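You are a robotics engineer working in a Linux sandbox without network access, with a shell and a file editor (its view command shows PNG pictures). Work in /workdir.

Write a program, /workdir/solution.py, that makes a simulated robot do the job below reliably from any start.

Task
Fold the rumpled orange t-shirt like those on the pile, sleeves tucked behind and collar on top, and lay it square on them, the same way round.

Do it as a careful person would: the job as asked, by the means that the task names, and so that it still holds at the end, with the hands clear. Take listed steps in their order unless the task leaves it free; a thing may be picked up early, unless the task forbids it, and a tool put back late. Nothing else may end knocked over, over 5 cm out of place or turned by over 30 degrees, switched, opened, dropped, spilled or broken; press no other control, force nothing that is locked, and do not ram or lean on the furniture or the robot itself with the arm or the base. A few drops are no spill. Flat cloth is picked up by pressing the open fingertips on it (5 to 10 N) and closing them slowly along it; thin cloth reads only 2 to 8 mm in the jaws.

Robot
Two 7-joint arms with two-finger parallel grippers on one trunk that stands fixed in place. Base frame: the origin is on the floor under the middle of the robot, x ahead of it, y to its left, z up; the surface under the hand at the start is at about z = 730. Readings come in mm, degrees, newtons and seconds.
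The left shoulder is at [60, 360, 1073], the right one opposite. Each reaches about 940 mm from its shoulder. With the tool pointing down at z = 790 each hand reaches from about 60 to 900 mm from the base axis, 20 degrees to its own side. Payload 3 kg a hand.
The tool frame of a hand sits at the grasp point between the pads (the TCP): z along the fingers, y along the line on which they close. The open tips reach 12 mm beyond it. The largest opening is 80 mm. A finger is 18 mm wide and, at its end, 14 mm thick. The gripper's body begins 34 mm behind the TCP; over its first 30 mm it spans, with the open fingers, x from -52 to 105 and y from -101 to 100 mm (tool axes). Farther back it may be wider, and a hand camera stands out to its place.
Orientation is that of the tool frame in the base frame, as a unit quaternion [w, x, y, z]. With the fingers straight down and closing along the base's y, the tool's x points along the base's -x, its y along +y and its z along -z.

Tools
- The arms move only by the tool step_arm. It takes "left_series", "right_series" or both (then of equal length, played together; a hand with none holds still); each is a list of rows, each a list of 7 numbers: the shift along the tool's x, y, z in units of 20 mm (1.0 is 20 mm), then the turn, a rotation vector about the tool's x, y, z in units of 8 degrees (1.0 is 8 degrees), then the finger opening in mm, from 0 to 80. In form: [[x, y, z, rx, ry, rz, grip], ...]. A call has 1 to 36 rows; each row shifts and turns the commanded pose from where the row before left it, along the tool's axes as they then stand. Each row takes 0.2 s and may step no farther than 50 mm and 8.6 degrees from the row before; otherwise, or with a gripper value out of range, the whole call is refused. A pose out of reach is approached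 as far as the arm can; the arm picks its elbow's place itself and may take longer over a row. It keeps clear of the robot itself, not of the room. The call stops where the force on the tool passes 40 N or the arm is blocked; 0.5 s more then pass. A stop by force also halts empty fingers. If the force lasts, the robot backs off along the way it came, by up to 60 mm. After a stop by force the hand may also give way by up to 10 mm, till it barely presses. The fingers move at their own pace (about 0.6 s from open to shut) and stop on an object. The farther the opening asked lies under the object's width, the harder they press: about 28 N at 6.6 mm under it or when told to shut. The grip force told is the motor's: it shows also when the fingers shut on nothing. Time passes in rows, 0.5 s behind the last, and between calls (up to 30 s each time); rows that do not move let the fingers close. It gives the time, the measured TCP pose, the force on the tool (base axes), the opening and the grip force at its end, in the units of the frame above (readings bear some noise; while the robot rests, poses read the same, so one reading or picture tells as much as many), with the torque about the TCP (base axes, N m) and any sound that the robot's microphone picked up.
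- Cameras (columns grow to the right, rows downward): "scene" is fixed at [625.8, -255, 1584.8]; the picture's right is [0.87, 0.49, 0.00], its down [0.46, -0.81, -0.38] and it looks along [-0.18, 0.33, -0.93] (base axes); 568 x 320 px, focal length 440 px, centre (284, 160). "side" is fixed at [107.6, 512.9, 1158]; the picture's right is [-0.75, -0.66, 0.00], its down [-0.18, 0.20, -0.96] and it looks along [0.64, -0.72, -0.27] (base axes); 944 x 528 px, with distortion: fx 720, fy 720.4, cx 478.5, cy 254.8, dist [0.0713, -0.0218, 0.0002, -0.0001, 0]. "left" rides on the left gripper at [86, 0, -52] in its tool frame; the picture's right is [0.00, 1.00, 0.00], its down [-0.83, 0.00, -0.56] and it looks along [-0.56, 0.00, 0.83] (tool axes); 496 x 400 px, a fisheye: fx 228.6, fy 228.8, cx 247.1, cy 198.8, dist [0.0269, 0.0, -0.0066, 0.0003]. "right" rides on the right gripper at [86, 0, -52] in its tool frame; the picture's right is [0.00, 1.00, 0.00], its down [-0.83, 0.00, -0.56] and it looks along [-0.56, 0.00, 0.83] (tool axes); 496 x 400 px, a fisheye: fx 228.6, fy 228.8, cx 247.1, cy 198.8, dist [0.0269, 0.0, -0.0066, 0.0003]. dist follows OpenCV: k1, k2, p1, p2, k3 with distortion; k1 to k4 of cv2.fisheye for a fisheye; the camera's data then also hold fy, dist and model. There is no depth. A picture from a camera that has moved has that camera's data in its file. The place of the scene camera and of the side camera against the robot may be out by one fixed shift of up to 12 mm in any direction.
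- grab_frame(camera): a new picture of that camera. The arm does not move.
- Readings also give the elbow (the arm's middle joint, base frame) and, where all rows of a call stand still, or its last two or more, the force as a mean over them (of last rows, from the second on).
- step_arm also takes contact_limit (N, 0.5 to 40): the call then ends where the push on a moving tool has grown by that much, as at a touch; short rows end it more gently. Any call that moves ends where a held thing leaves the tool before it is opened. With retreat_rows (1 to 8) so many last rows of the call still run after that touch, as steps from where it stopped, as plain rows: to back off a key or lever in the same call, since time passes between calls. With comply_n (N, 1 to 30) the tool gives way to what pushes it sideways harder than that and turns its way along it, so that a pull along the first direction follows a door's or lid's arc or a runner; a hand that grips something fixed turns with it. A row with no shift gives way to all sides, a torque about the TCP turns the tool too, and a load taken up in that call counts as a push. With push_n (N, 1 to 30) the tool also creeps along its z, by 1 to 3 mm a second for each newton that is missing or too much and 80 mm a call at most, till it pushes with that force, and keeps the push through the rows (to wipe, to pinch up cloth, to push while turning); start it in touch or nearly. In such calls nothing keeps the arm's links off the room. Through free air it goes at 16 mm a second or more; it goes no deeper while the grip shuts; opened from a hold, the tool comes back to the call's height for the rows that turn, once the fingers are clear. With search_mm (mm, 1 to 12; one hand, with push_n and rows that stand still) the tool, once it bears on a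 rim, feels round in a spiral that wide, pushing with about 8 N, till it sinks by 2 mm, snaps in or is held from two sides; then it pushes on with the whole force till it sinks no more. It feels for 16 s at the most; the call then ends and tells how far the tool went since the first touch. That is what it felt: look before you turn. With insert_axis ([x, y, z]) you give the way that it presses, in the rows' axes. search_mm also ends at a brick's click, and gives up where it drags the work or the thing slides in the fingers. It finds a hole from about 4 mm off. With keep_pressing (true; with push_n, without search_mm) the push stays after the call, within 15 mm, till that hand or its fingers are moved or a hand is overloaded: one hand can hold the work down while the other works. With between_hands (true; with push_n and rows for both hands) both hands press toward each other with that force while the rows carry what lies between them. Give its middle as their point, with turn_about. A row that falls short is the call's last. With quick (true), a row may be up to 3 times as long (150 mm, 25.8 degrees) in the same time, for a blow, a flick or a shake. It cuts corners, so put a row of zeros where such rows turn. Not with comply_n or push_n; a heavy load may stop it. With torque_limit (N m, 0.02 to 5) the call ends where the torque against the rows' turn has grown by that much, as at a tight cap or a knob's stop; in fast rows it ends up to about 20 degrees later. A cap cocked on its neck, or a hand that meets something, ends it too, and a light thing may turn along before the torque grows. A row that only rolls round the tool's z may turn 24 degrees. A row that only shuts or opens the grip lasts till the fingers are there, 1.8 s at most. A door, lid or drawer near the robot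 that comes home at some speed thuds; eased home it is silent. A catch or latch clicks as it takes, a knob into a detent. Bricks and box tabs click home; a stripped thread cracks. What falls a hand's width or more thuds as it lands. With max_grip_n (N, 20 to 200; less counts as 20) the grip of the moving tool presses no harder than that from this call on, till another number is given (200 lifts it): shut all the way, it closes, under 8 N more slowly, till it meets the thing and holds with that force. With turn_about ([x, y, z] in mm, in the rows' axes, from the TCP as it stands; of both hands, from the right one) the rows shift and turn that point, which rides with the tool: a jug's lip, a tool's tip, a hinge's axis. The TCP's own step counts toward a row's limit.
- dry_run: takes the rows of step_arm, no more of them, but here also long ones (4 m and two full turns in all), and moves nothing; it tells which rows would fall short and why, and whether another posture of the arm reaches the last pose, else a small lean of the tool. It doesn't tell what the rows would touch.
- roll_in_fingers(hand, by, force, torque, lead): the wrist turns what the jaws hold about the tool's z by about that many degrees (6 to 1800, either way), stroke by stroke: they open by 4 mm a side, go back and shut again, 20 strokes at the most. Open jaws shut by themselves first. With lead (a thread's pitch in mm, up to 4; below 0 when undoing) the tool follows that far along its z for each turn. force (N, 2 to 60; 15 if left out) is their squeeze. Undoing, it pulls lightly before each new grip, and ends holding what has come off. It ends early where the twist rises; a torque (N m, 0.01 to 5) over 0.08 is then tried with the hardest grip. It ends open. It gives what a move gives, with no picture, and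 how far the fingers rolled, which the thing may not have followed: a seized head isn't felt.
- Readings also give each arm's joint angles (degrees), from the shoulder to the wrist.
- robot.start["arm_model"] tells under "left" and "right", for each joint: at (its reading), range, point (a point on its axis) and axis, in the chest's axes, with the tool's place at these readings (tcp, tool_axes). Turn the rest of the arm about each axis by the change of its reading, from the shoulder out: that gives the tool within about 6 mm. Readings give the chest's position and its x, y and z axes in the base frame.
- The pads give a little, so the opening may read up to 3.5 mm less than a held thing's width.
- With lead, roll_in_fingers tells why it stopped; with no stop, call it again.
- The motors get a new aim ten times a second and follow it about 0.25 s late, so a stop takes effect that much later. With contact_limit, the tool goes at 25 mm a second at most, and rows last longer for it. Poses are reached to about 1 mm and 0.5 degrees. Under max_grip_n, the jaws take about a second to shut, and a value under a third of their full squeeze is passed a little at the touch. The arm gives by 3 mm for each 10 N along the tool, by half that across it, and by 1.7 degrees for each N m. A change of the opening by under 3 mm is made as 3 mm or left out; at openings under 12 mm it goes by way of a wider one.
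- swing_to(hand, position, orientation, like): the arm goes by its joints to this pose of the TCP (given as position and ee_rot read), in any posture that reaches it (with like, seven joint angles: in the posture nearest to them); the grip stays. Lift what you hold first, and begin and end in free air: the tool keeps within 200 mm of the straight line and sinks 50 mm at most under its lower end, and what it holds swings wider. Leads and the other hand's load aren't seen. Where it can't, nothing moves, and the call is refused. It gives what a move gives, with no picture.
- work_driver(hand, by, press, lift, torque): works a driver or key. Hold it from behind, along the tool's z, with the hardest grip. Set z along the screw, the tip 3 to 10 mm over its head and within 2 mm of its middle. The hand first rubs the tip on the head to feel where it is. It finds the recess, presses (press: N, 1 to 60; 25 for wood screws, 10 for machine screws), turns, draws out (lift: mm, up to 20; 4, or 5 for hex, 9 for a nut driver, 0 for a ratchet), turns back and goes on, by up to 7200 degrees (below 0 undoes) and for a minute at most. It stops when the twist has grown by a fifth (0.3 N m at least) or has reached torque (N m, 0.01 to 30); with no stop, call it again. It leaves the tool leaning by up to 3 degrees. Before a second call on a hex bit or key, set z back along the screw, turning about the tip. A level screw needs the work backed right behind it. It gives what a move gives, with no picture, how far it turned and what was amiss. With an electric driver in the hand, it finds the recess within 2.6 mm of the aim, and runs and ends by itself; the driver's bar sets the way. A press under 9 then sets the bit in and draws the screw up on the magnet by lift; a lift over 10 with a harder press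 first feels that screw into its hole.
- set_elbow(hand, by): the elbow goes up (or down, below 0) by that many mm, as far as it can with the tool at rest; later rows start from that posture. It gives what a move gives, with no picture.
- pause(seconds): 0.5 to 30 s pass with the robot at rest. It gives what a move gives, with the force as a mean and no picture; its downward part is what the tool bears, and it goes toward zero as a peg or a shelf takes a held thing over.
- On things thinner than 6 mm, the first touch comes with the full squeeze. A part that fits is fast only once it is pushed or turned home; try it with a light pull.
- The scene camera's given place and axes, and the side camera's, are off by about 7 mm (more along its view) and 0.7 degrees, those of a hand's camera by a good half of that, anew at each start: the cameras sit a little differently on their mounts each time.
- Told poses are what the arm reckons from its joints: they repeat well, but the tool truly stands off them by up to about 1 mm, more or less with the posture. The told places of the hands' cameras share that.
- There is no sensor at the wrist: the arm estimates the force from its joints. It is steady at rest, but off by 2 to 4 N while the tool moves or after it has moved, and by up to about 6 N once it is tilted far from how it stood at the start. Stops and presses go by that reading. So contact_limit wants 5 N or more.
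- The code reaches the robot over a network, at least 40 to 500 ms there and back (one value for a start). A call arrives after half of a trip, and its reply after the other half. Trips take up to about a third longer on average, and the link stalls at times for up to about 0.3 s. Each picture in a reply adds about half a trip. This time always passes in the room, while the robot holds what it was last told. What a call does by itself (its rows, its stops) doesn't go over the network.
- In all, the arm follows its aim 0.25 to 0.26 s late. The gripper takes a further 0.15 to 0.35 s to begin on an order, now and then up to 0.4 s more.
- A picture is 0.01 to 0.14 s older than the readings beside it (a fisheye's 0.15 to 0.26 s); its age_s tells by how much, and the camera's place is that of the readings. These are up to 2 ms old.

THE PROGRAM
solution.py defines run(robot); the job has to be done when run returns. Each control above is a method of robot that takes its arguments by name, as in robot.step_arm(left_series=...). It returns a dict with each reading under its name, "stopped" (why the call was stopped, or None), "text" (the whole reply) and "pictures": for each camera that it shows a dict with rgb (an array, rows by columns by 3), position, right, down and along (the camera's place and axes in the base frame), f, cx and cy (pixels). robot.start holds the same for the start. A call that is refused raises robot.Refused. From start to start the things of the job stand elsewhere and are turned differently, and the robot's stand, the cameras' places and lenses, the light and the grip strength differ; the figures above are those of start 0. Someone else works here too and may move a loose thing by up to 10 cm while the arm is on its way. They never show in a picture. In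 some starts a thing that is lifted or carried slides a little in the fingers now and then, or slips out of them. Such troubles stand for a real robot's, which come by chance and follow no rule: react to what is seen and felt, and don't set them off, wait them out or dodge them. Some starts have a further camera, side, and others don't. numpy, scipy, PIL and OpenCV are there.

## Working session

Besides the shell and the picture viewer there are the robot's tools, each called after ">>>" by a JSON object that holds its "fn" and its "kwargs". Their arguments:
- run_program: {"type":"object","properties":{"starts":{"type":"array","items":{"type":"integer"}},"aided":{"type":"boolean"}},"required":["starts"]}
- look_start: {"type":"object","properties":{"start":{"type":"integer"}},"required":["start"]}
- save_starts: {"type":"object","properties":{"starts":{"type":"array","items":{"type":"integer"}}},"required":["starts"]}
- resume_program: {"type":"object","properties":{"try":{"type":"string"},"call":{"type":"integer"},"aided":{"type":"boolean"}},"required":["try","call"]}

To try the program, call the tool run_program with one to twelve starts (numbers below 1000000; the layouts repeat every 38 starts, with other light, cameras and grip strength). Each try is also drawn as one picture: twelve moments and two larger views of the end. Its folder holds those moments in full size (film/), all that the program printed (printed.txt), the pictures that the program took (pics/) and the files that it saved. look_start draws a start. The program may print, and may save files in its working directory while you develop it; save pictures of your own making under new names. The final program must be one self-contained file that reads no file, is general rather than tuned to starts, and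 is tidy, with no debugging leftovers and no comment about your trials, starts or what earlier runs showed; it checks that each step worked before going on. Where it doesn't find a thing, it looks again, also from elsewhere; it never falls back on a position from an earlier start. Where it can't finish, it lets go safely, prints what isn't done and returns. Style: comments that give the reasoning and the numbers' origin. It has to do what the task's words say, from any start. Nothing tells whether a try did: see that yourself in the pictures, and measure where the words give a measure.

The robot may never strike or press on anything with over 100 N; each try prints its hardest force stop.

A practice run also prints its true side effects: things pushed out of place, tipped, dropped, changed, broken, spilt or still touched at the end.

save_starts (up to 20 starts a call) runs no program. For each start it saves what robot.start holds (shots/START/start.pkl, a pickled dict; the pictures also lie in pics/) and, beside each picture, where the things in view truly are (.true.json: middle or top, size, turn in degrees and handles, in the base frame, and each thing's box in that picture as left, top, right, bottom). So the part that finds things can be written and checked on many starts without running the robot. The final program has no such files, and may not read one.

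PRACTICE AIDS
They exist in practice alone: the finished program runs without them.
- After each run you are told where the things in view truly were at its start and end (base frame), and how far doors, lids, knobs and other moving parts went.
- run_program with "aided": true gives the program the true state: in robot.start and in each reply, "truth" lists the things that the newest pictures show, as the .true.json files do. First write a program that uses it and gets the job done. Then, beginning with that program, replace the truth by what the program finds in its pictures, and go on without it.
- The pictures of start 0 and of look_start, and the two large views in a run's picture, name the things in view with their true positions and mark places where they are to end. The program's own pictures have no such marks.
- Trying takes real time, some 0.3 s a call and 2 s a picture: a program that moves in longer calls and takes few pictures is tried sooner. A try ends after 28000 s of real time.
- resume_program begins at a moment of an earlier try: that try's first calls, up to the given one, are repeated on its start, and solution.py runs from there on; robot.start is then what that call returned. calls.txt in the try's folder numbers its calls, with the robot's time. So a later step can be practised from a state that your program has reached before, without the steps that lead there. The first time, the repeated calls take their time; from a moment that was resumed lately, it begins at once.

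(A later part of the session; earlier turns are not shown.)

View /workdir/view/a.jpg

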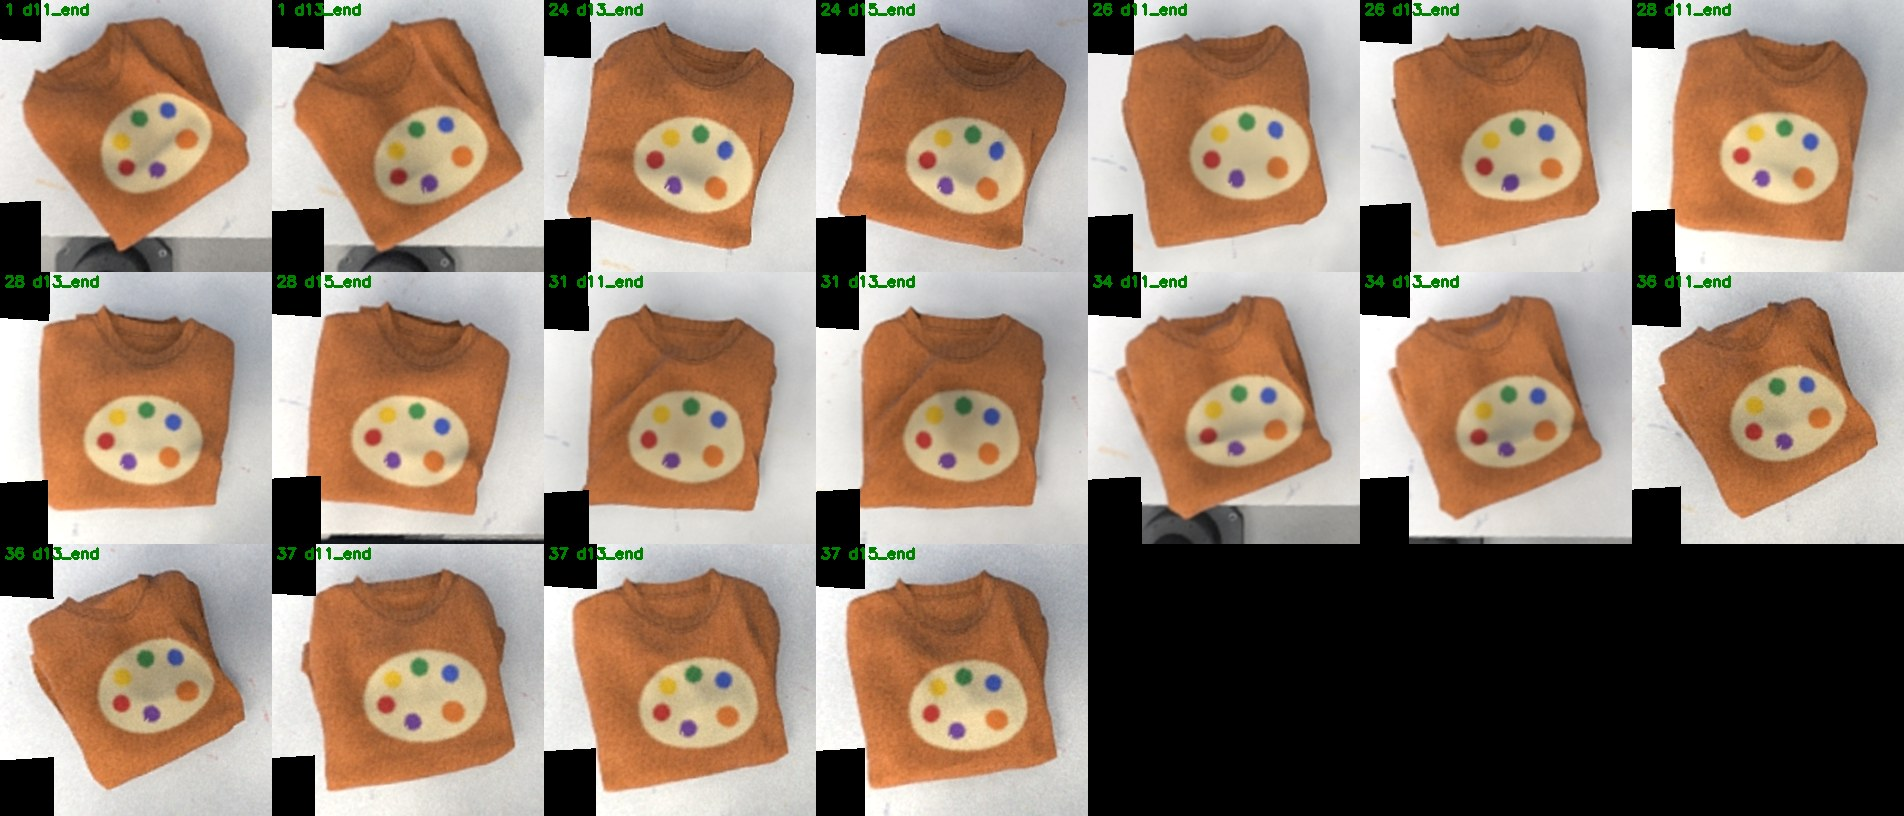

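```bash
cd /workdir && wc -l src/*.py && cat src/c_job.py
```

```text
  284 src/a_motion.py
   78 src/b2_shape.py
  184 src/b3_finding.py
  142 src/b_vision.py
  606 src/c_job.py
   66 src/z_dev.py
 1360 total


# ---------------------------------------------------------------- the job

SIDES = {0: (125, -1.5), 90: (108, -4.0), 180: (131, 2.5), -90: (114, 3.0), -41: (131, 0.0), 139: (131, 0.0)}


def across_reach(x, radius):
    """How far past the robot's middle a hand gets at that x, within that radius of its shoulder."""
    return np.sqrt(radius ** 2 - (x - SHOULDER["left"][0]) ** 2) - SHOULDER["left"][1]


def radius(hand, points):
    """Level distance from a hand's shoulder. Upright at the table, a hand works from 290 to 790 mm."""
    return np.linalg.norm(np.asarray(points) - SHOULDER[hand][:2], axis=-1)


def shy_stance(spot, yaw):
    """The left hand's stance in front of the basket: its narrow side leads, and it leans away from the rim."""
    return dict(xy=spot, yaw=yaw, pitch=level_pitch("left", [*spot, TABLE + TIP], yaw, 15)[0], roll=0)


def abreast(middle, z, angle, roll, half, skew=0.0, rise=0.0):
    """Both hands side by side, facing that way and closing along it, their cameras outward. Roll swings
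    the fingers ahead; skew puts the left hand ahead and the right one behind, rise above and below."""
    return {h: dict(xy=middle + OUT[h] * (half * way(angle + 90) + skew * way(angle)), z=z + rise * OUT[h],
                    roll=roll * OUT[h], yaw=wrap(angle - 90 * OUT[h], -60 * OUT[h])) for h in HANDS}


class Job:
    def __init__(self, robot):
        self.arms = Arms(robot)
        self.near = None                # x of the table's near edge
        self.pile = None
        self.yc = 100.0                 # y of the open shirt's middle
        self.home = None                # where the pile belongs, while it stands elsewhere
        self.stacked = False            # the shirt lies on the pile
        self.fresh = False              # and has not been looked at there yet

    # ------------------------------------------------------------ places

    @property
    def xn(self):
        """Near edge of the open shirt. The work keeps to the table's front 430 mm; the basket is behind."""
        return self.near + np.clip(330 - self.near, 30, 48)

    @property
    def x_limit(self):
        """The farthest pinch: the basket's rim is 430 mm from the table's edge, and a hand takes up 40."""
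        return self.near + 390

    @property
    def y_limit(self):
        """How far left both hands can work side by side: far out the right one's reach sets that, and
        near the robot the left arm's foot."""
        return min(across_reach(self.xn + 20, 840), 0.7 * self.xn + 6)

    # ------------------------------------------------------------ looking

    def overview(self, x, y, z=400.0):
        self.arms.travel({h: dict(x=x, y=y + 200 * OUT[h], z=TABLE + z, yaw=-90 * OUT[h], pitch=-5, roll=0, grip=80)
                          for h in HANDS}, TABLE + 150)
        return [self.arms.picture(h) for h in HANDS]

    def survey(self):
        """Look over the whole table, from farther right and left too if its edge or the pile does not show."""
        for y in (0, -150, 120):
            self.arms.travel({h: dict(x=480, y=y - 70 + 260 * OUT[h], z=TABLE + 490, yaw=0, pitch=-5, roll=0, grip=80) for h in HANDS})
            cameras = [self.arms.picture(h) for h in HANDS] + self.overview(500, y, 470)
            self.near = self.near or find_edge(cameras[2:])
            spot = None if self.pile is None else self.pile.origin
            self.pile = find_pile(cameras[1], spot) or find_pile(cameras[3], spot) or find_pile(cameras[0], spot) or self.pile
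            if self.near and self.pile:
                self.yc = max(self.pile.leftmost() + 95 + LENGTH / 2, 130, 0.37 * self.xn)
                log('near', self.near, 'pile', self.pile.origin.round(), round(self.pile.angle, 1), 'yc', round(self.yc), 'xn', self.xn)
                return cameras
        raise Trouble("the pile or the table's edge does not show")

    def shirt_in(self, cameras, height):
        """The plan view, and the mask of the cloth that lies beside the pile."""
        corners = self.pile.box(PILE_SIZE + 8)
        plan = Plan(cameras, TABLE + height, np.vstack([np.column_stack([corners, [z] * 4]) for z in (TABLE, PILE_TOP - 6)]))
        things = [mask for mask in (opened(m, 5) for m in plan.garments()) if area(mask) > 20000]    # a heap covers 50000
        if not things:
            raise Trouble("the shirt does not show")
        return plan, max(things, key=area)

    def look(self, y, height, tag='look'):
        plan, mask = self.shirt_in(self.overview(max(self.xn + 125, 440), y), height)
        dbg(tag, plan, masks=[mask])
        return plan, mask

    def over_pile(self, spot):
        """A picture from straight above: at this pitch the camera is 63 mm behind the fingers."""
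        self.arms.travel({"right": dict(xy=np.clip(spot + [0, -20], [400, -900], [800, 0]), z=TABLE + 340, yaw=90, pitch=-20, roll=0, grip=80)})
        return self.arms.picture("right")

    def locate_pile(self, spot):
        for shift in ((0, 0), (-60, -90), (60, 90)):
            pile = find_pile(self.over_pile(spot + shift), spot)
            if pile is not None:
                log('pile', pile.origin.round(), round(pile.angle, 1))
                self.pile = pile
                return
        raise Trouble("the pile does not show")

    def stack_outline(self, spot):
        """The pile by its outline alone, as a shirt on it hides its print."""
        mask = stack_mask(Plan([self.over_pile(spot)], PILE_TOP), spot)
        middle, _, angle = cv2.minAreaRect(points_of(mask).astype(np.float32))
        return Frame(middle, wrap(angle, self.pile.angle, 90))

    # ------------------------------------------------------------ handling

    def park(self, hand):
        self.arms.travel({hand: dict(x=430, y=560 * OUT[hand], z=TABLE + 400, yaw=-90 * OUT[hand], pitch=0, roll=0)})

    def pinch(self, stances, opening=44.0, surface=TABLE + 3.0, approach=True, least=(1.2, 1.2), feel=2):
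        """Press the open fingertips on the cloth and close them. From the pile's height down they
        go slowly, so that nothing is hit hard should it have been moved under them. They then
        feel for the cloth for some rows, sinking by about 3 mm in each."""
        arms = self.arms
        z = surface + TIP
        down = {h: {"grip": opening, **stances[h]} for h in stances}
        above = {h: s["xy"] - 130 * np.tan(np.radians(s["pitch"])) * way(s["yaw"]) for h, s in down.items()}
        arms.move({h: [dict(down[h], xy=above[h], z=z + 130)] * approach + [dict(down[h], z=z + 48)] for h in down}, ease=1)
        for enough in (least, least, (1.2, 1.2)):
            low = {h: z + 1 + (down[h]["grip"] / 2 + 7) * abs(arms.axes(h)[2, 1]) + 9 * abs(arms.axes(h)[2, 0]) for h in down}
            arms.move({h: [dict(z=low[h])] for h in down}, pace=10, ease=1)
            if arms.script is not None:
                return
            try:
                arms.rows({h: [{}] * feel + [dict(grip=0), {}] for h in down}, push_n=7.0)
            except Trouble:
                # Fingertips that scrape the bare table can trip the force stop; they close without pressing then.
                arms.rows({h: [dict(grip=0), {}] for h in down})
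            log('pinched', {h: arms.opening(h) for h in down})
            down = {h: dict(s, grip=min(s["grip"] + 12, 80)) for h, s in down.items()
                    if not enough[HANDS.index(h)] <= arms.opening(h) < 15}
            if not down:
                return
            arms.move({h: [dict(z=z + 12, grip=s["grip"]), dict(s, z=z + 24)] for h, s in down.items()}, wait=2)
        raise Trouble("a pinch caught nothing")

    def release(self, hands, opening=36.0):
        self.arms.move({h: [dict(grip=opening)] for h in hands})

    def set_aside(self, hand):
        """Let the shirt that hangs from this hand down on the free part of the table."""
        arms = self.arms
        x = max(self.near + 220, 450)
        y = self.yc if hand == "left" else min(self.yc, across_reach(x, 800))
        free = dict(x=x, y=y, z=TABLE + 520, yaw=-90 * OUT[hand], pitch=0, roll=0)
        arms.travel({hand: free}, TABLE + 420, upright=False)
        arms.move({hand: [dict(z=TABLE + 90)]}, ease=2)
        self.release([hand], 60)
        arms.move({hand: [dict(z=TABLE + 250)]})

    def let_go(self):
        """After a mishap: one hand puts down whatever is still held, and both end open and clear."""
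        arms = self.arms
        keeper = next((h for h in HANDS if arms.holds(h)), None)
        for hand in sorted(HANDS, key=lambda h: h == keeper):
            for step in ([self.set_aside] if hand == keeper else []) + [lambda h: self.release([h], 60), self.park]:
                with contextlib.suppress(Trouble):
                    step(hand)

    # ------------------------------------------------------------ opening the shirt

    def tip_of(self, shirt, toward):
        """The tip of the outline that stands out most in that direction, among those the left hand gets at."""
        rim = outline(shirt)
        spokes = rim - points_of(shirt).mean(0)
        barred = (rim[:, 0] > self.x_limit + 20) | (radius("left", rim) > 840)
        return rim[np.argmax(spokes @ toward + np.linalg.norm(spokes, axis=1) - 1000 * barred)]

    def find_shirt(self):
        """The shirt's mask and its leftmost tip. From the pile, or from beyond the left hand's reach,
        the right hand fetches it first."""
        for _ in range(3):
            cameras = self.survey()
            try:
                plan, shirt = self.shirt_in(cameras, 8)
            except Trouble:
                spot = self.pile.place(60, 0)
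            else:
                tip = self.tip_of(shirt, [0, 2])
                dbg('heap', plan, [tip], masks=[shirt])
                if radius("left", tip) < 840:
                    return shirt, tip
                spot = points_of(shirt).mean(0)
            self.park("left")
            self.pinch({"right": stance("right", spot, 45, PILE_TOP)}, 60, PILE_TOP + 10, feel=18)
            self.set_aside("right")
        raise Trouble("the shirt does not show")

    def draw_out(self, tip, shirt):
        """The left hand lifts the shirt by a tip, so that the corner farthest from it hangs lowest, and
        lays that corner out on the table. Gives the corner, the cloth's mask and the corner's level
        distance from the hand."""
        arms, T = self.arms, TABLE
        direction = tip_direction(shirt, tip)
        spot = tip - 20 * direction
        by_basket = spot[0] > self.x_limit - 70 and spot[1] > 60
        self.park("right")
        self.pinch({"left": shy_stance(spot, 0.0) if by_basket else stance("left", spot, wrap(heading(direction), -70, 180))})
        x, y = max(self.near + 180, 450), max(self.pile.leftmost() + 70, -150)
        arms.move({"left": [dict(xy=(tip + points_of(shirt).mean(0)) / 2, z=T + 250, pitch=0), dict(x=x, y=y, z=T + 600, yaw=0)]},
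                  ease=2, wait=2)
        arms.move({"left": [dict(y=y + 20, z=T + 560), dict(y=y + 190, z=T + 495), dict(y=y + 480, z=T + 290)],
                   "right": [{}, {}, dict(x=x, y=y + 60, z=T + 330, yaw=90, pitch=-15)]}, ease=2)
        try:
            plan, shirt = self.shirt_in([arms.picture("right")], 4)
        except Trouble:
            return tip, shirt, 0.0
        rim = outline(shirt)
        distances = np.linalg.norm(rim - arms.at("left")[:2], axis=1) * (rim[:, 1] < y + 330)
        log('tail', rim[np.argmax(distances)], round(distances.max()))
        dbg('tail', plan, [rim[np.argmax(distances)]], masks=[shirt])
        return rim[np.argmax(distances)], shirt, min(distances.max(), 408)

    def lay_diagonal(self, tail, shirt, span):
        """The right hand takes the tail too, both lay the shirt down toward the robot, and the left
        one lets go to look at it."""
        arms, T = self.arms, TABLE
        direction = tip_direction(shirt, tail)
        self.pinch({"right": stance("right", tail - 22 * direction, wrap(heading(direction) + 90, 0, 180))})
        xn, y, half = self.xn, self.yc + 20, (span + 92) / 2
        x0 = min(xn + 380, 890)
        arms.move({"left": [dict(z=T + 400), dict(x=x0, y=y + half, yaw=-90)],
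                   "right": [dict(z=T + 200, pitch=0), dict(x=x0, y=y - half, z=T + 400, yaw=0)]}, ease=2, wait=2)
        arms.move({h: [dict(x=x0 - 110, z=T + 335), dict(x=xn + 10, z=T + 70)] for h in HANDS}, ease=2)
        arms.move({"left": [dict(y=y + half - 15, z=T + 35)], "right": [dict(z=T + 50)]})
        self.release(["left"], 50)
        arms.travel({"left": dict(x=max(xn + 170, 450), y=y + 90, z=T + 400, pitch=-10, grip=80)}, T + 150)
        plan, shirt = self.shirt_in([arms.picture("left")], 6)
        lie = Lie(shirt)
        log('diagonal', round(lie.score), round(lie.angle))
        dbg('diag', plan, [lie.place(52, 120)], polys=[CUT @ turned(lie.angle).T + lie.origin])
        return lie

    def open_up(self, shirt, tip):
        """Get a sleeve's tip into the left hand and the hem's corner opposite into the right one. Those
        two lie farthest apart, so going from lowest point to lowest point ends at them. Then the left
        hand changes to the shoulder on the corner's side."""
        arms = self.arms
        for _ in range(8):
            tail, shirt, span = self.draw_out(tip, shirt)
            if span > 230:
                lie = self.lay_diagonal(tail, shirt, span)
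                if span > 378 and lie.score > 400 and abs(wrap(lie.angle + 135)) < 25:
                    self.pinch({"left": stance("left", lie.place(52, 120), wrap(lie.angle, -90, 180))})
                    return self.hang_and_lay(span, 52, corner=True)
            else:
                arms.move({"left": [dict(y=arms.aim["left"][1] + 120, z=TABLE + 60)]}, ease=2)
            self.release([h for h in HANDS if arms.aim[h][6] == 0], 50)
            _, shirt = self.look(self.yc, 6, 'again')
            # What hung lowest lies farthest from the robot if two hands laid it down, else rightmost.
            tip = self.tip_of(shirt, [1, 0] if span > 230 else [0, -2])
            log('again', tip)
        raise Trouble("the shirt does not open")

    def hang_and_lay(self, span, top, corner=False):
        """Hang the shirt by one side and lay it down toward the robot. The hands are span apart, the left
        one that far below the collar. With corner, the right one holds the hem's very corner."""
        arms, T, xn = self.arms, TABLE, self.xn
        y = {"left": self.yc + LENGTH / 2 - top, "right": self.yc + LENGTH / 2 - top - span}
        # The sleeve hangs 395 mm low; it is dragged a little, which straightens it.
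        x0 = {h: min(xn + 465, 60 + np.sqrt(890 ** 2 - (y[h] - SHOULDER[h][1]) ** 2)) for h in HANDS}
        rise, pitch = {"left": 0, "right": 25 * corner}, {"left": 0, "right": 30 * corner}
< truncated lines 279-335 >
... follow(self, stops, **options):
        self.arms.move({h: [stop[h] for stop in stops] for h in HANDS}, **options)

    def pinch_abreast(self, grip, opening, surface, least=3.4, feel=2):
        """So close together, the hands lean apart as far as their reach allows. Near the robot the
        left one does the leaning, as the right one's wrist would line up with its forearm."""
        right = np.clip(0.13 * (grip["right"]["xy"][0] - 370), 0, 20)
        lean = {"left": min(28 - right, 20), "right": right}
        grip = {h: dict(g, grip=opening, pitch=level_pitch(h, [*g["xy"], TABLE + 20], g["yaw"], lean[h])[0]) for h, g in grip.items()}
        log('abreast', {h: (g['xy'].round().tolist(), g['pitch']) for h, g in grip.items()})
        self.arms.move({h: [dict(grip[h], xy=grip[h]["xy"] + [0, 110 * OUT[h]], z=surface + 215), dict(grip[h], z=surface + 95)]
                        for h in HANDS})
        self.pinch(grip, opening, surface, approach=False, least=(least, least), feel=feel)

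    def part(self):
        """Take the hands up, and the left one aside."""
        aim = self.arms.aim
        self.arms.move({h: [dict(z=aim[h][2] + 80), dict(y=aim[h][1] + 150 * (h == "left"), z=TABLE + 220, roll=0)] for h in HANDS})

    def fold_in_half(self, strip):
        """Bring the hem over onto the shoulders. On the way the strip is drawn to the right, till both
        hands reach those. Gives the y of the packet."""
        arms, T, angle = self.arms, TABLE, strip.angle - 180
        opening = 58
        half = np.clip(strip.widths[0] / 2 - 22, 78, 90)
        start, skew = far_end(strip.mask, strip, half)
        start += opening / 2 - 10
        collar = min(strip.length / 2, self.y_limit + 45 - strip.origin[1])
        top = collar - 352
        log('half collar', strip.place(collar, 0).round(), 'drawn', round(strip.length / 2 - collar), 'skew', round(skew))

        def at(s, z, roll=0, face=0):
            return abreast(strip.place(s, 0), T + z, angle, roll, half, face * skew, (face == 0) * skew)

        def act():
            self.pinch_abreast(at(start, 17, -5, 1), opening, T + 4)
            self.follow([at(start + 0.35 * (top - start), 150, 0, 1), at(top, 227), at(collar - 195, 180)], pace=25, ease=2)
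            end = collar
            if arms.script is None:
                plan, mask = self.shirt_in([arms.picture(h) for h in HANDS], 6)
                end = max(strip.local(edge_point(mask, strip.place(collar - 120, t), strip.along))[0] for t in range(-70, 71, 7))
                dbg('hem', plan, [strip.place(end, 0)], masks=[mask])
                log('half seen', round(end - collar))
                if abs(end - collar) > 90:
                    raise Trouble("the collar is not where it was drawn to")
            land = end - opening + 9
            self.follow([at(end - 150, 160), at(land - 25, 85, 8, -1), at(land, 38, 14, -1)], pace=22, ease=2)
            self.release(HANDS, 60)
            self.follow([at(land + 10, 42, 0, -1), at(land + 60, 38, 0, -1)], pace=15)
            self.part()

        arms.perform(act, elbow=0.5)
        return strip.place(collar, 0)[1] - 120

    def carry(self, packet):
        """The packet lies face down. Lifted by its fold, it hangs with the collar lowest, and is turned
        and brought over the pile's far edge."""
        T, angle = TABLE, packet.angle - 180
        pile = Frame(self.pile.place(0, -3), self.pile.angle)       # the left hand leans more, and so pinches farther in
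        half = packet.widths[0] / 2 - 14
        start, skew = far_end(packet.mask, packet, half)
        free = packet.length / 2 - start - 38
        log('variant carry', 'half', round(half), 'free', round(free), 'skew', round(skew))
        lifted, over, turn = packet.place(start + 44, 0), pile.place(124, 0), wrap(pile.angle - angle)

        def act():
            self.pinch_abreast(abreast(packet.place(start + 14, 0), T + 17, angle, -6, half, skew), 48, T + 8)
            self.follow([abreast(lifted, T + free + 40, angle, 0, half + 1, 0, skew)]
                        + [abreast(lifted + k * (over - lifted), PILE_TOP + free + 45, angle + k * turn, 0, half + 1, 0, skew)
                           for k in np.linspace(0, 1, 7)], pace=30, ease=2, wait=4)
            self.lay_down(pile, free, half + 1, skew)

        self.fresh = True
        self.arms.perform(act, elbow=0.5)

    def lay_down(self, pile, free, half, skew):
        """The collar comes down at the pile's far edge, and the hands draw the fold to its near edge.
        Free is the length that hangs below the fingers, and skew how much more of it under the left hand."""
        end = 97 - free

        def at(s, z, roll, hanging=0):
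            return abreast(pile.place(s, 0), PILE_TOP + z, pile.angle, roll, half, (hanging - 1) * skew, hanging * skew)

        self.follow([at(124, free + 22, 0, 1), at(end + 14, 44, 12), at(end, 33, 14)], pace=20, ease=1)
        self.release(HANDS, 60)
        self.stacked = self.arms.script is None
        # The pinches leave ridges standing; the open fingers roll them out over the fold.
        self.follow([at(end - 10, 48, 0), at(end - 60, 39, 0)], pace=15)
        self.part()

    def lay_again(self, stack):
        """Lift the shirt by the corners of its fold, so that it hangs smooth, and lay it down anew."""
        pile, Z = self.pile, PILE_TOP
        right, left = (side_line(stack.mask, pile, sign, [-90, 70]) for sign in (-1, 1))
        fold, shoulders = (left + right) / 2 + [0, stack.neck[1] / 2]       # the pile's own edge halves what the outline shows
        own = Frame(pile.place(0, fold + 0.45 * (shoulders - fold)), pile.angle + heading([200, shoulders - fold]))
        half = (left - right)[0] / 2 - 15
        start, skew = far_end(stack.mask, own, half)
        start = max(start, -128)        # over the pile's edge there is nothing to press the cloth on
        free = stack.neck[0] + 12 - start - 45
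        log('variant again half', round(half), 'mid', round(fold), round(shoulders), 'start', round(start), 'free', round(free), 'skew', round(skew))

        def act():
            self.pinch_abreast(abreast(own.place(start + 16, 0), Z + 17, own.angle, 0, half, skew), 48, Z, 2.5, 4)
            self.follow([abreast(pile.place(s, 0), Z + z, pile.angle, 0, half + 1, 0, -skew)
                         for s, z in ((start + 66, 150), (70, free + 20), (124, free + 45))], pace=25, ease=2, wait=4)
            self.lay_down(pile, free, half + 1, -skew)

        self.arms.perform(act, elbow=0.5)

    def look_at_stack(self):
        self.park("left")
        cameras = [self.over_pile(spot) for spot in (self.pile.origin, self.pile.place(60, 105) + [0, 83])]
        dbg('end', Plan(cameras[:1], TABLE + 62), polys=[self.pile.box()])
        dbg('side', Plan(cameras[1:], TABLE + 56), polys=[self.pile.box()])
        return Stack(cameras, self.pile)

    def check_stack(self, leeway=1.0):
        """A shirt that has just come down with a blemish is laid once more. Each time makes it wider,
        so after that only unfolding it helps."""
        fresh, self.fresh, self.stacked = self.fresh, False, False
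        stack = self.look_at_stack()
        if fresh and stack.blemished:
            self.lay_again(stack)
            self.stacked = False
            stack = self.look_at_stack()
        if stack.share > leeway:
            raise Trouble("the shirt is not neat: " + stack.fault)
        self.stacked = True

    # ------------------------------------------------------------ sliding the pile

    def stroke(self, pile, side, distance, tilt):
        """A shove from the side that lies that many degrees round from the pile's collar: the better
        hand for it, the mm of reach that it lacks, its first and last place, and the pile after it."""
        outward = way(pile.angle + side)
        touch = pile.origin + outward * (SIDES[side][0] + TIP * np.sin(np.radians(tilt)))
        places = np.column_stack([touch + np.outer([30, -distance], outward), [TABLE + TIP + (12 if side % 90 else 2.5 + tilt / 15)] * 2])
        fingers = attitude(heading(-outward), tilt, 0.0)[:, 2]
        lack = {h: -ease_of_reach(h, places, fingers).min() for h in HANDS}
        lack["left"] += 1 + max(-200 - places[:, 1].min(), 0)       # farther over, its forearm meets the trunk
        lack = {h: lack[h] + 5 * max(lack[h] - 50, 0) for h in HANDS}   # leaning more, the hand's body meets the pile
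        hand = min(lack, key=lack.get)
        return hand, lack[hand], places, Frame(pile.origin - distance * outward, pile.angle)

    def after(self, legs):
        return Frame(self.pile.origin - sum(d * way(self.pile.angle + side) for side, d in legs), self.pile.angle)

    def route(self, choices, fault, tilt):
        """The cheapest of those lists of shoves; fault rates where the pile ends, in mm."""
        best = (np.inf, None)
        for cost, legs in sorted((20 * fault(self.after(legs)) + sum(d + 70 for _, d in legs), legs) for legs in choices):
            if cost >= best[0]:
                break
            pile = self.pile
            for leg in legs:
                _, lack, _, pile = self.stroke(pile, *leg, tilt)
                cost += 10 * (lack + max(self.near + 70 - pile.origin[0], 0))
            best = min(best, (cost, legs))
        log('route', round(best[0]), best[1])
        return best[1]

    def shove(self, side, distance, tilt=0.0):
        """Slide the pile with both open fingertips; at the far right corner, that goes between them.
        Gives where the pile should be then."""
        arms = self.arms
        hand, lack, (first, last), after = self.stroke(self.pile, side, distance, tilt)
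        log('shove', side, round(distance), hand, round(lack), first.round())
        push = unit(last - first)[:2]
        yaw = wrap(heading(push), -45 * OUT[hand], 180) - SIDES[side][1] + np.clip(self.home.angle - self.pile.angle, -5, 5)

        def act():
            arms.move({hand: [dict(xy=first[:2], z=TABLE + 200, yaw=yaw, pitch=tilt * np.sign(way(yaw) @ push), roll=0, grip=80),
                              dict(z=TABLE + 75)]}, pace=30, ease=1)
            arms.move({hand: [dict(z=first[2])]}, pace=10)
            arms.move({hand: [dict(xy=last[:2])]}, pace=12, ease=1)
            arms.move({hand: [dict(xy=last[:2] - 25 * push, z=last[2] + 10), dict(z=TABLE + 200)]})

        if hand == "left":
            self.park("right")
        try:
            arms.perform(act, [hand])
        except Trouble as trouble:
            log('shove trouble', trouble)
            arms.move({hand: [dict(xy=arms.at(hand)[:2] - 15 * push, z=arms.at(hand)[2] + 15), dict(z=TABLE + 200)]})
        if hand == "left":
            self.park("left")
        return after.origin

    def way_in(self, strip_y):
        """The shoves that slide the pile as little as is needed for both hands to work over it."""
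        shoves = [(side, d) for side in SIDES for d in range(40, 300, 20)]
        choices = [[]] + [[a] for a in shoves] + [[a, b] for a in shoves for b in shoves if a[0] != b[0]]

        def fault(pile):
            left, right = pile.place(-90, 80), pile.place(-90, -85)
            along, across = pile.local(self.pile.origin)
            back = max(radius("right", pile.place(-160, t)) for t in (0, across)) if along > 18 else np.inf
            missing = [radius("left", pile.place(124, 89)) - 910, 295 - radius("right", right), 335 - back,
                       (left - right) @ unit(SHOULDER["right"][:2] - right) - 95,
                       pile.leftmost() + 80 - strip_y, self.near + 100 - pile.origin[0]]
            slack = 15.0 * np.any(pile.origin != self.pile.origin)
            return np.sum(np.maximum(np.add(missing, slack), 0))

        return self.route(choices, fault, 0.0)

    def bring_pile(self, packet):
        self.park("left")
        self.locate_pile(self.pile.origin)
        for _ in range(4):
            legs = self.way_in(points_of(packet.mask)[:, 1].min())
            if not legs:
                return
            self.home = self.home or self.pile
            self.locate_pile(self.shove(*legs[0]))

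    def return_pile(self):
        """Slide the pile back to within 18 mm of where it stood."""
        if self.home is None:
            return
        self.park("left")
        seen = self.stack_outline(self.pile.origin)
        bias, twist = self.pile.origin - seen.origin, self.pile.angle - seen.angle
        for _ in range(7):
            along, across = self.pile.local(self.home.origin)
            log('return', round(along), round(across), round(self.pile.angle - self.home.angle, 1))
            a, b = (180 if along > 0 else 0, abs(along)), (90 if across < 0 else -90, abs(across))
            legs = self.route([[], [a], [b], [a, b], [b, a]], lambda p: max(np.linalg.norm(p.origin - self.home.origin) - 18, 0), 15.0)
            if not legs:
                self.home = None
                return
            self.pile = Frame(self.shove(*legs[0], 15.0), self.pile.angle)
            seen = self.stack_outline(self.pile.origin)
            self.pile = Frame(seen.origin + bias, seen.angle + twist)
        if np.linalg.norm(self.pile.origin - self.home.origin) > 35:
            raise Trouble("the pile does not slide back to its place")
        self.home = None

    # ------------------------------------------------------------ all of it

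    def work(self):
        if not self.stacked:
            shirt, tip = self.find_shirt()
            if self.home is not None and self.pile.origin[1] > self.home.origin[1]:
                self.return_pile()
                shirt, tip = self.find_shirt()
            self.open_up(shirt, tip)
            self.fold_far_side(self.fold_near_side())
            y = self.fold_in_half(Folded(*self.look(self.yc, 12, 'strip'), 474))
            self.bring_pile(Folded(*self.look(y, 12, 'packet'), 242))
            self.carry(Folded(*self.look(y, 12, 'packet'), 242))
        self.check_stack()
        if self.home is not None:
            self.return_pile()
            self.check_stack(1.3)       # the pile's place is known less well now


ATTEMPTS = 10
PATIENCE = 1300.0                       # s after which no attempt is begun; a whole one takes 300 to 600


def run(robot):
    job = Job(robot)
    for _ in range(ATTEMPTS):
        try:
            job.work()
            print("The shirt lies folded on the pile.")
            return
        except Trouble as trouble:
            log('TROUBLE', trouble, [f.name for f in _tb.extract_tb(trouble.__traceback__)])
            print("Setback:", str(trouble)[:90])
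            job.let_go()
        if job.arms.now["t"] > PATIENCE:
            break
    with contextlib.suppress(Trouble):
        job.return_pile()
    if not job.stacked:
        print("Not done: the shirt does not lie folded on the pile.")
    if job.home is not None:
        print("Not done: the pile is not back in its place.")
```

```bash
cd /workdir && sed -n 272,340p src/c_job.py; cat src/z_dev.py; cat dev/build.sh
```

```text
        arms.move({h: [dict(z=T + 130), dict(x=x0[h] - 130, y=y[h], z=T + 415 + rise[h], yaw=-90 * OUT[h], pitch=pitch[h]),
                       dict(x=x0[h])] for h in HANDS}, ease=2, wait=3)
        arms.move({h: [dict(x=x0[h] - 10, z=T + 395 + rise[h]), dict(x=xn + 45, z=T + 50 + rise[h] / 2, pitch=pitch[h] / 2),
                       dict(x=xn + 8 - rise[h] / 2, z=T + 28, roll=roll[h], pitch=0)] for h in HANDS}, ease=2)
        self.release(HANDS)

    def turn_over(self, line, top):
        """Hanging by its far side, the shirt drops its pleats. It comes down on its other face, with
        what lay beyond the pinches folded on top."""

        along = line["left"] - line["right"]
        stances = {h: stance(h, line[h], wrap(heading(along), -90 * OUT[h], 180)) for h in HANDS}
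        stances["right"]["roll"] = 3 * np.sign(along @ way(stances["right"]["yaw"] + 90))

        def act():
            self.pinch({h: dict(stances[h], grip=g) for h, g in zip(HANDS, (36, 44))}, least=(1.2, 3.15))
            self.hang_and_lay(np.linalg.norm(line["left"] - line["right"]) + 4, top)

        self.arms.perform(act)

    # ------------------------------------------------------------ folding

    def fold_near_side(self):
        """Turn the shirt over till it lies smooth and face down, its near side folded onto its back."""
        for turns in range(5):
            shirt = OpenShirt(*self.look(self.yc, 4, 'lie'))
            if turns and shirt.half_folded:
                return shirt
            if turns and shirt.length < 465:
                break
            line = shirt.line(117, 135)
            self.turn_over(line, shirt.local(line["left"])[0])
        raise Trouble("the shirt does not come to lie smooth")

    def fold_far_side(self, shirt):
        """Take the far sleeve and hem corner, and mirror them in a line alongside the near fold."""
        arms, T, edge = self.arms, TABLE, shirt.fold
        inside = max(10, shirt.sleeve[0] - self.x_limit)
        spots = {"left": shirt.sleeve - inside * shirt.out + 3 * shirt.along, "right": shirt.corner - 18 * (shirt.along + shirt.out)}
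        steps = {}
        for h, lift, width, used in (("left", 80, WIDTH + 6, 44 + 1.8 * inside), ("right", 40, WIDTH - 9, 36)):
            along, across = edge.local(spots[h])
            end = 2 * width - across + used
            steps[h] = [dict(xy=edge.place(along, across + k * (end - across)), z=T + z, pitch=0)
                        for k, z in ((0.12, 15 + 0.6 * lift), (0.5, 15 + lift), (0.88, 22 + 0.5 * lift), (1, 25))]
            log('far', h, round(along), round(across), round(end), round(inside))

        def act():
            self.pinch({"left": shy_stance(spots["left"], edge.angle + 90), "right": stance("right", spots["right"], edge.angle + 180)}, 36)
            arms.move(steps, pace=20, ease=1)
            self.release(HANDS, 30)
            arms.move({h: [dict(z=T + 85)] for h in HANDS}, pace=20)

        arms.perform(act)

    def follow(self, stops, **options):
        self.arms.move({h: [stop[h] for stop in stops] for h in HANDS}, **options)

    def pinch_abreast(self, grip, opening, surface, least=3.4, feel=2):
        """So close together, the hands lean apart as far as their reach allows. Near the robot the
        left one does the leaning, as the right one's wrist would line up with its forearm."""
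        right = np.clip(0.13 * (grip["right"]["xy"][0] - 370), 0, 20)
        lean = {"left": min(28 - right, 20), "right": right}
        grip = {h: dict(g, grip=opening, pitch=level_pitch(h, [*g["xy"], TABLE + 20], g["yaw"], lean[h])[0]) for h, g in grip.items()}
        log('abreast', {h: (g['xy'].round().tolist(), g['pitch']) for h, g in grip.items()})
        self.arms.move({h: [dict(grip[h], xy=grip[h]["xy"] + [0, 110 * OUT[h]], z=surface + 215), dict(grip[h], z=surface + 95)]
                        for h in HANDS})
        self.pinch(grip, opening, surface, approach=False, least=(least, least), feel=feel)


# DEV
import time as _time, pickle as _pickle, os as _os, traceback as _tb
_STARTS={'[592.8, 198.4, 1058.6]': 0, '[514.4, 235.2, 1042.1]': 1, '[429.2, 320.9, 1070.9]': 2, '[593.8, 146.2, 1058.7]': 3, '[605.8, 155.3, 1085.8]': 4, '[603.1, 122.6, 1071.9]': 5, '[407.8, -46.7, 1083.3]': 6, '[640.3, 276.7, 1090.0]': 7, '[603.7, 276.4, 1009.8]': 8, '[515.4, 243.8, 1014.1]': 9, '[536.8, 280.1, 995.9]': 10, '[529.8, 281.0, 1090.2]': 11, '[408.7, 37.9, 1090.3]': 12, '[482.7, 48.1, 1039.8]': 13, '[657.0, 116.0, 1085.8]': 14, '[587.3, 182.0, 1079.2]': 15, '[520.4, 96.4, 1094.5]': 16, '[580.0, 249.8, 1060.4]': 17, '[407.6, 47.4, 1056.2]': 18, '[648.6, 177.1, 1030.0]': 19, '[652.1, 178.7, 1081.7]': 20, '[520.4, 294.4, 1069.3]': 21, '[491.5, 219.6, 1036.4]': 22, '[545.7, 90.3, 1001.1]': 23, '[577.3, 173.0, 1096.2]': 24, '[547.9, 265.8, 1085.6]': 25, '[544.4, 225.6, 1058.1]': 26, '[664.5, 197.8, 1021.5]': 27, '[489.9, 257.4, 1068.9]': 28, '[679.6, 126.8, 1073.0]': 29, '[630.8, 204.4, 997.8]': 30, '[561.2, 165.0, 1013.3]': 31, '[551.9, 116.9, 1090.2]': 32, '[607.6, 211.7, 1002.3]': 33, '[606.2, 228.7, 993.7]': 34, '[616.6, 222.6, 1092.1]': 35, '[656.9, 184.3, 1058.1]': 36, '[577.7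, 278.0, 1048.0]': 37}
_S={'attempt':0,'n':0,'shots':0,'robot':None}
_ORDER=[0,6,11,14,32,25,22,30,33,5,12,19]
PATIENCE=262
_FORCED=(2,10,21,35)
_bring,_open=Job.bring_pile,Job.open_up
def _b(self,packet):
    if _S['n'] in _FORCED: raise Trouble('forced')
    _bring(self,packet)
def _o(self,*a):
    _open(self,*a)
    if _S.get('opened'): OpenShirt(*self.look(self.yc,4,'lie')); raise KeyError('opened')
    _S['opened']=1
Job.bring_pile,Job.open_up=_b,_o
def V(n,every=1):
    k=_ORDER.index(_S['n']) if _S['n'] in _ORDER else _S['n']
    return k//every%n
def log(*a):
    with open('log.txt','a') as f: print(*a,file=f)
def _r(v): return np.round(np.array(v,float)).astype(int).tolist()
class _Log:
    def __init__(s,robot):
        s.r=robot; s.start=robot.start; s.Refused=robot.Refused; s.t0=_time.time(); s.n=0; s.last=None
    def __getattr__(s,name):
        def call(**k):
            rep=getattr(s.r,name)(**k); s.n+=1
            if rep.get('t',0)>540: raise KeyError('time')
            if name=='dry_run':
                log(f'#{s.n} dry',rep['text'].split(chr(10))[0][:200] if 'other arm' in rep['text'] else rep['text'][:300].replace(chr(10),' ')); return rep
            if name=='grab_frame':
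                tr=[t for t in rep.get('truth') or [] if t['name']=='orange t-shirt']
                txt=' '.join(f"{a}={np.array(t[a]).tolist()}".replace('.0','').replace(' ','') for t in tr for a in t if a not in('name','box','centre'))
                txt+=' '+' '.join(f"P{_r(t['centre'][:2])}{round(t['yaw']+90)}".replace(' ','') for t in rep.get('truth') or [] if 'folded' in t['name'])
                if txt!=s.last: log(f"#{s.n} pic {k['camera']}",txt)
                s.last=txt
                return rep
            n=len(k.get('left_series') or k.get('right_series') or [])
            extra=[l for l in rep['text'].split('\n') if 'reach' in l or 'sound' in l or 'heard' in l]
            log(f"#{s.n} [{_time.time()-s.t0:.0f}s t={rep['t']}] {name[:4]} {n}",{a:b for a,b in k.items() if a in('hand','push_n','contact_limit')} or '',
              *[f"| {h[0]} {_r(rep[h+'_position'])} F{_r(rep[h+'_wrist_force'])} w{rep[h+'_grip_width']} q{_r(rep[h+'_joint angles'])}".replace(', ',',') for h in HANDS if h+'_series' in k or k.get('hand')==h],rep['stopped'] or '',*extra)
            return rep
        return call
def dbg(tag,plan,points=(),polys=(),masks=()):
    _S['shots']+=1
    im=np.clip(plan.colour*200,0,255).astype(np.uint8)[:,:,::-1].copy()
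    px=lambda p:np.round((np.asarray(p,float)[...,:2][...,::-1]-[PLAN_Y[0],PLAN_X[0]])/CELL).astype(np.int32)
    for m in masks: cv2.drawContours(im,cv2.findContours(m.astype(np.uint8),cv2.RETR_LIST,cv2.CHAIN_APPROX_NONE)[0],-1,(255,0,255),1)
    for p in polys: cv2.polylines(im,[px(p)],True,(0,160,0),1)
    for p in points: cv2.circle(im,tuple(px(p).tolist()),3,(255,0,0),-1)
    cv2.imwrite(f"d{_S['shots']:02d}_{tag}.png",im[::-1,::-1])
    _pickle.dump(plan.cameras,open(f"d{_S['shots']:02d}_{tag}.pkl",'wb'))
def snap(tag):
    _S['shots']+=1; r=_S['robot']
    for cam in ('side','scene'):
        if cam in _S['cams'] and (cam=='side' or tag=='carry'):
            cv2.imwrite(f"s{_S['shots']:02d}_{tag}_{cam}.jpg",r.grab_frame(camera=cam)['pictures'][cam]['rgb'][:,:,::-1])
_run=run
def run(robot):
    _S['n']=_STARTS.get(str(robot.start['left_position']),100+int(robot.start['left_position'][0]*10)); _S['robot']=_Log(robot); _S['cams']=list(robot.start['pictures']) or ['side','scene']
    log('start',_S['n'],_os.getcwd())
    try: _run(_S['robot'])
    except Exception as e:
        log(_tb.format_exc()); print('EXC',repr(e)[:100])
cd /workdir; cat src/a_motion.py src/b_vision.py src/b2_shape.py src/b3_finding.py src/c_job.py src/z_dev.py $1 > solution.py; python3 -c "import runpy; runpy.run_path('solution.py'); print('ok')"; python3 -m pyflakes solution.py 2>/dev/null | head
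```

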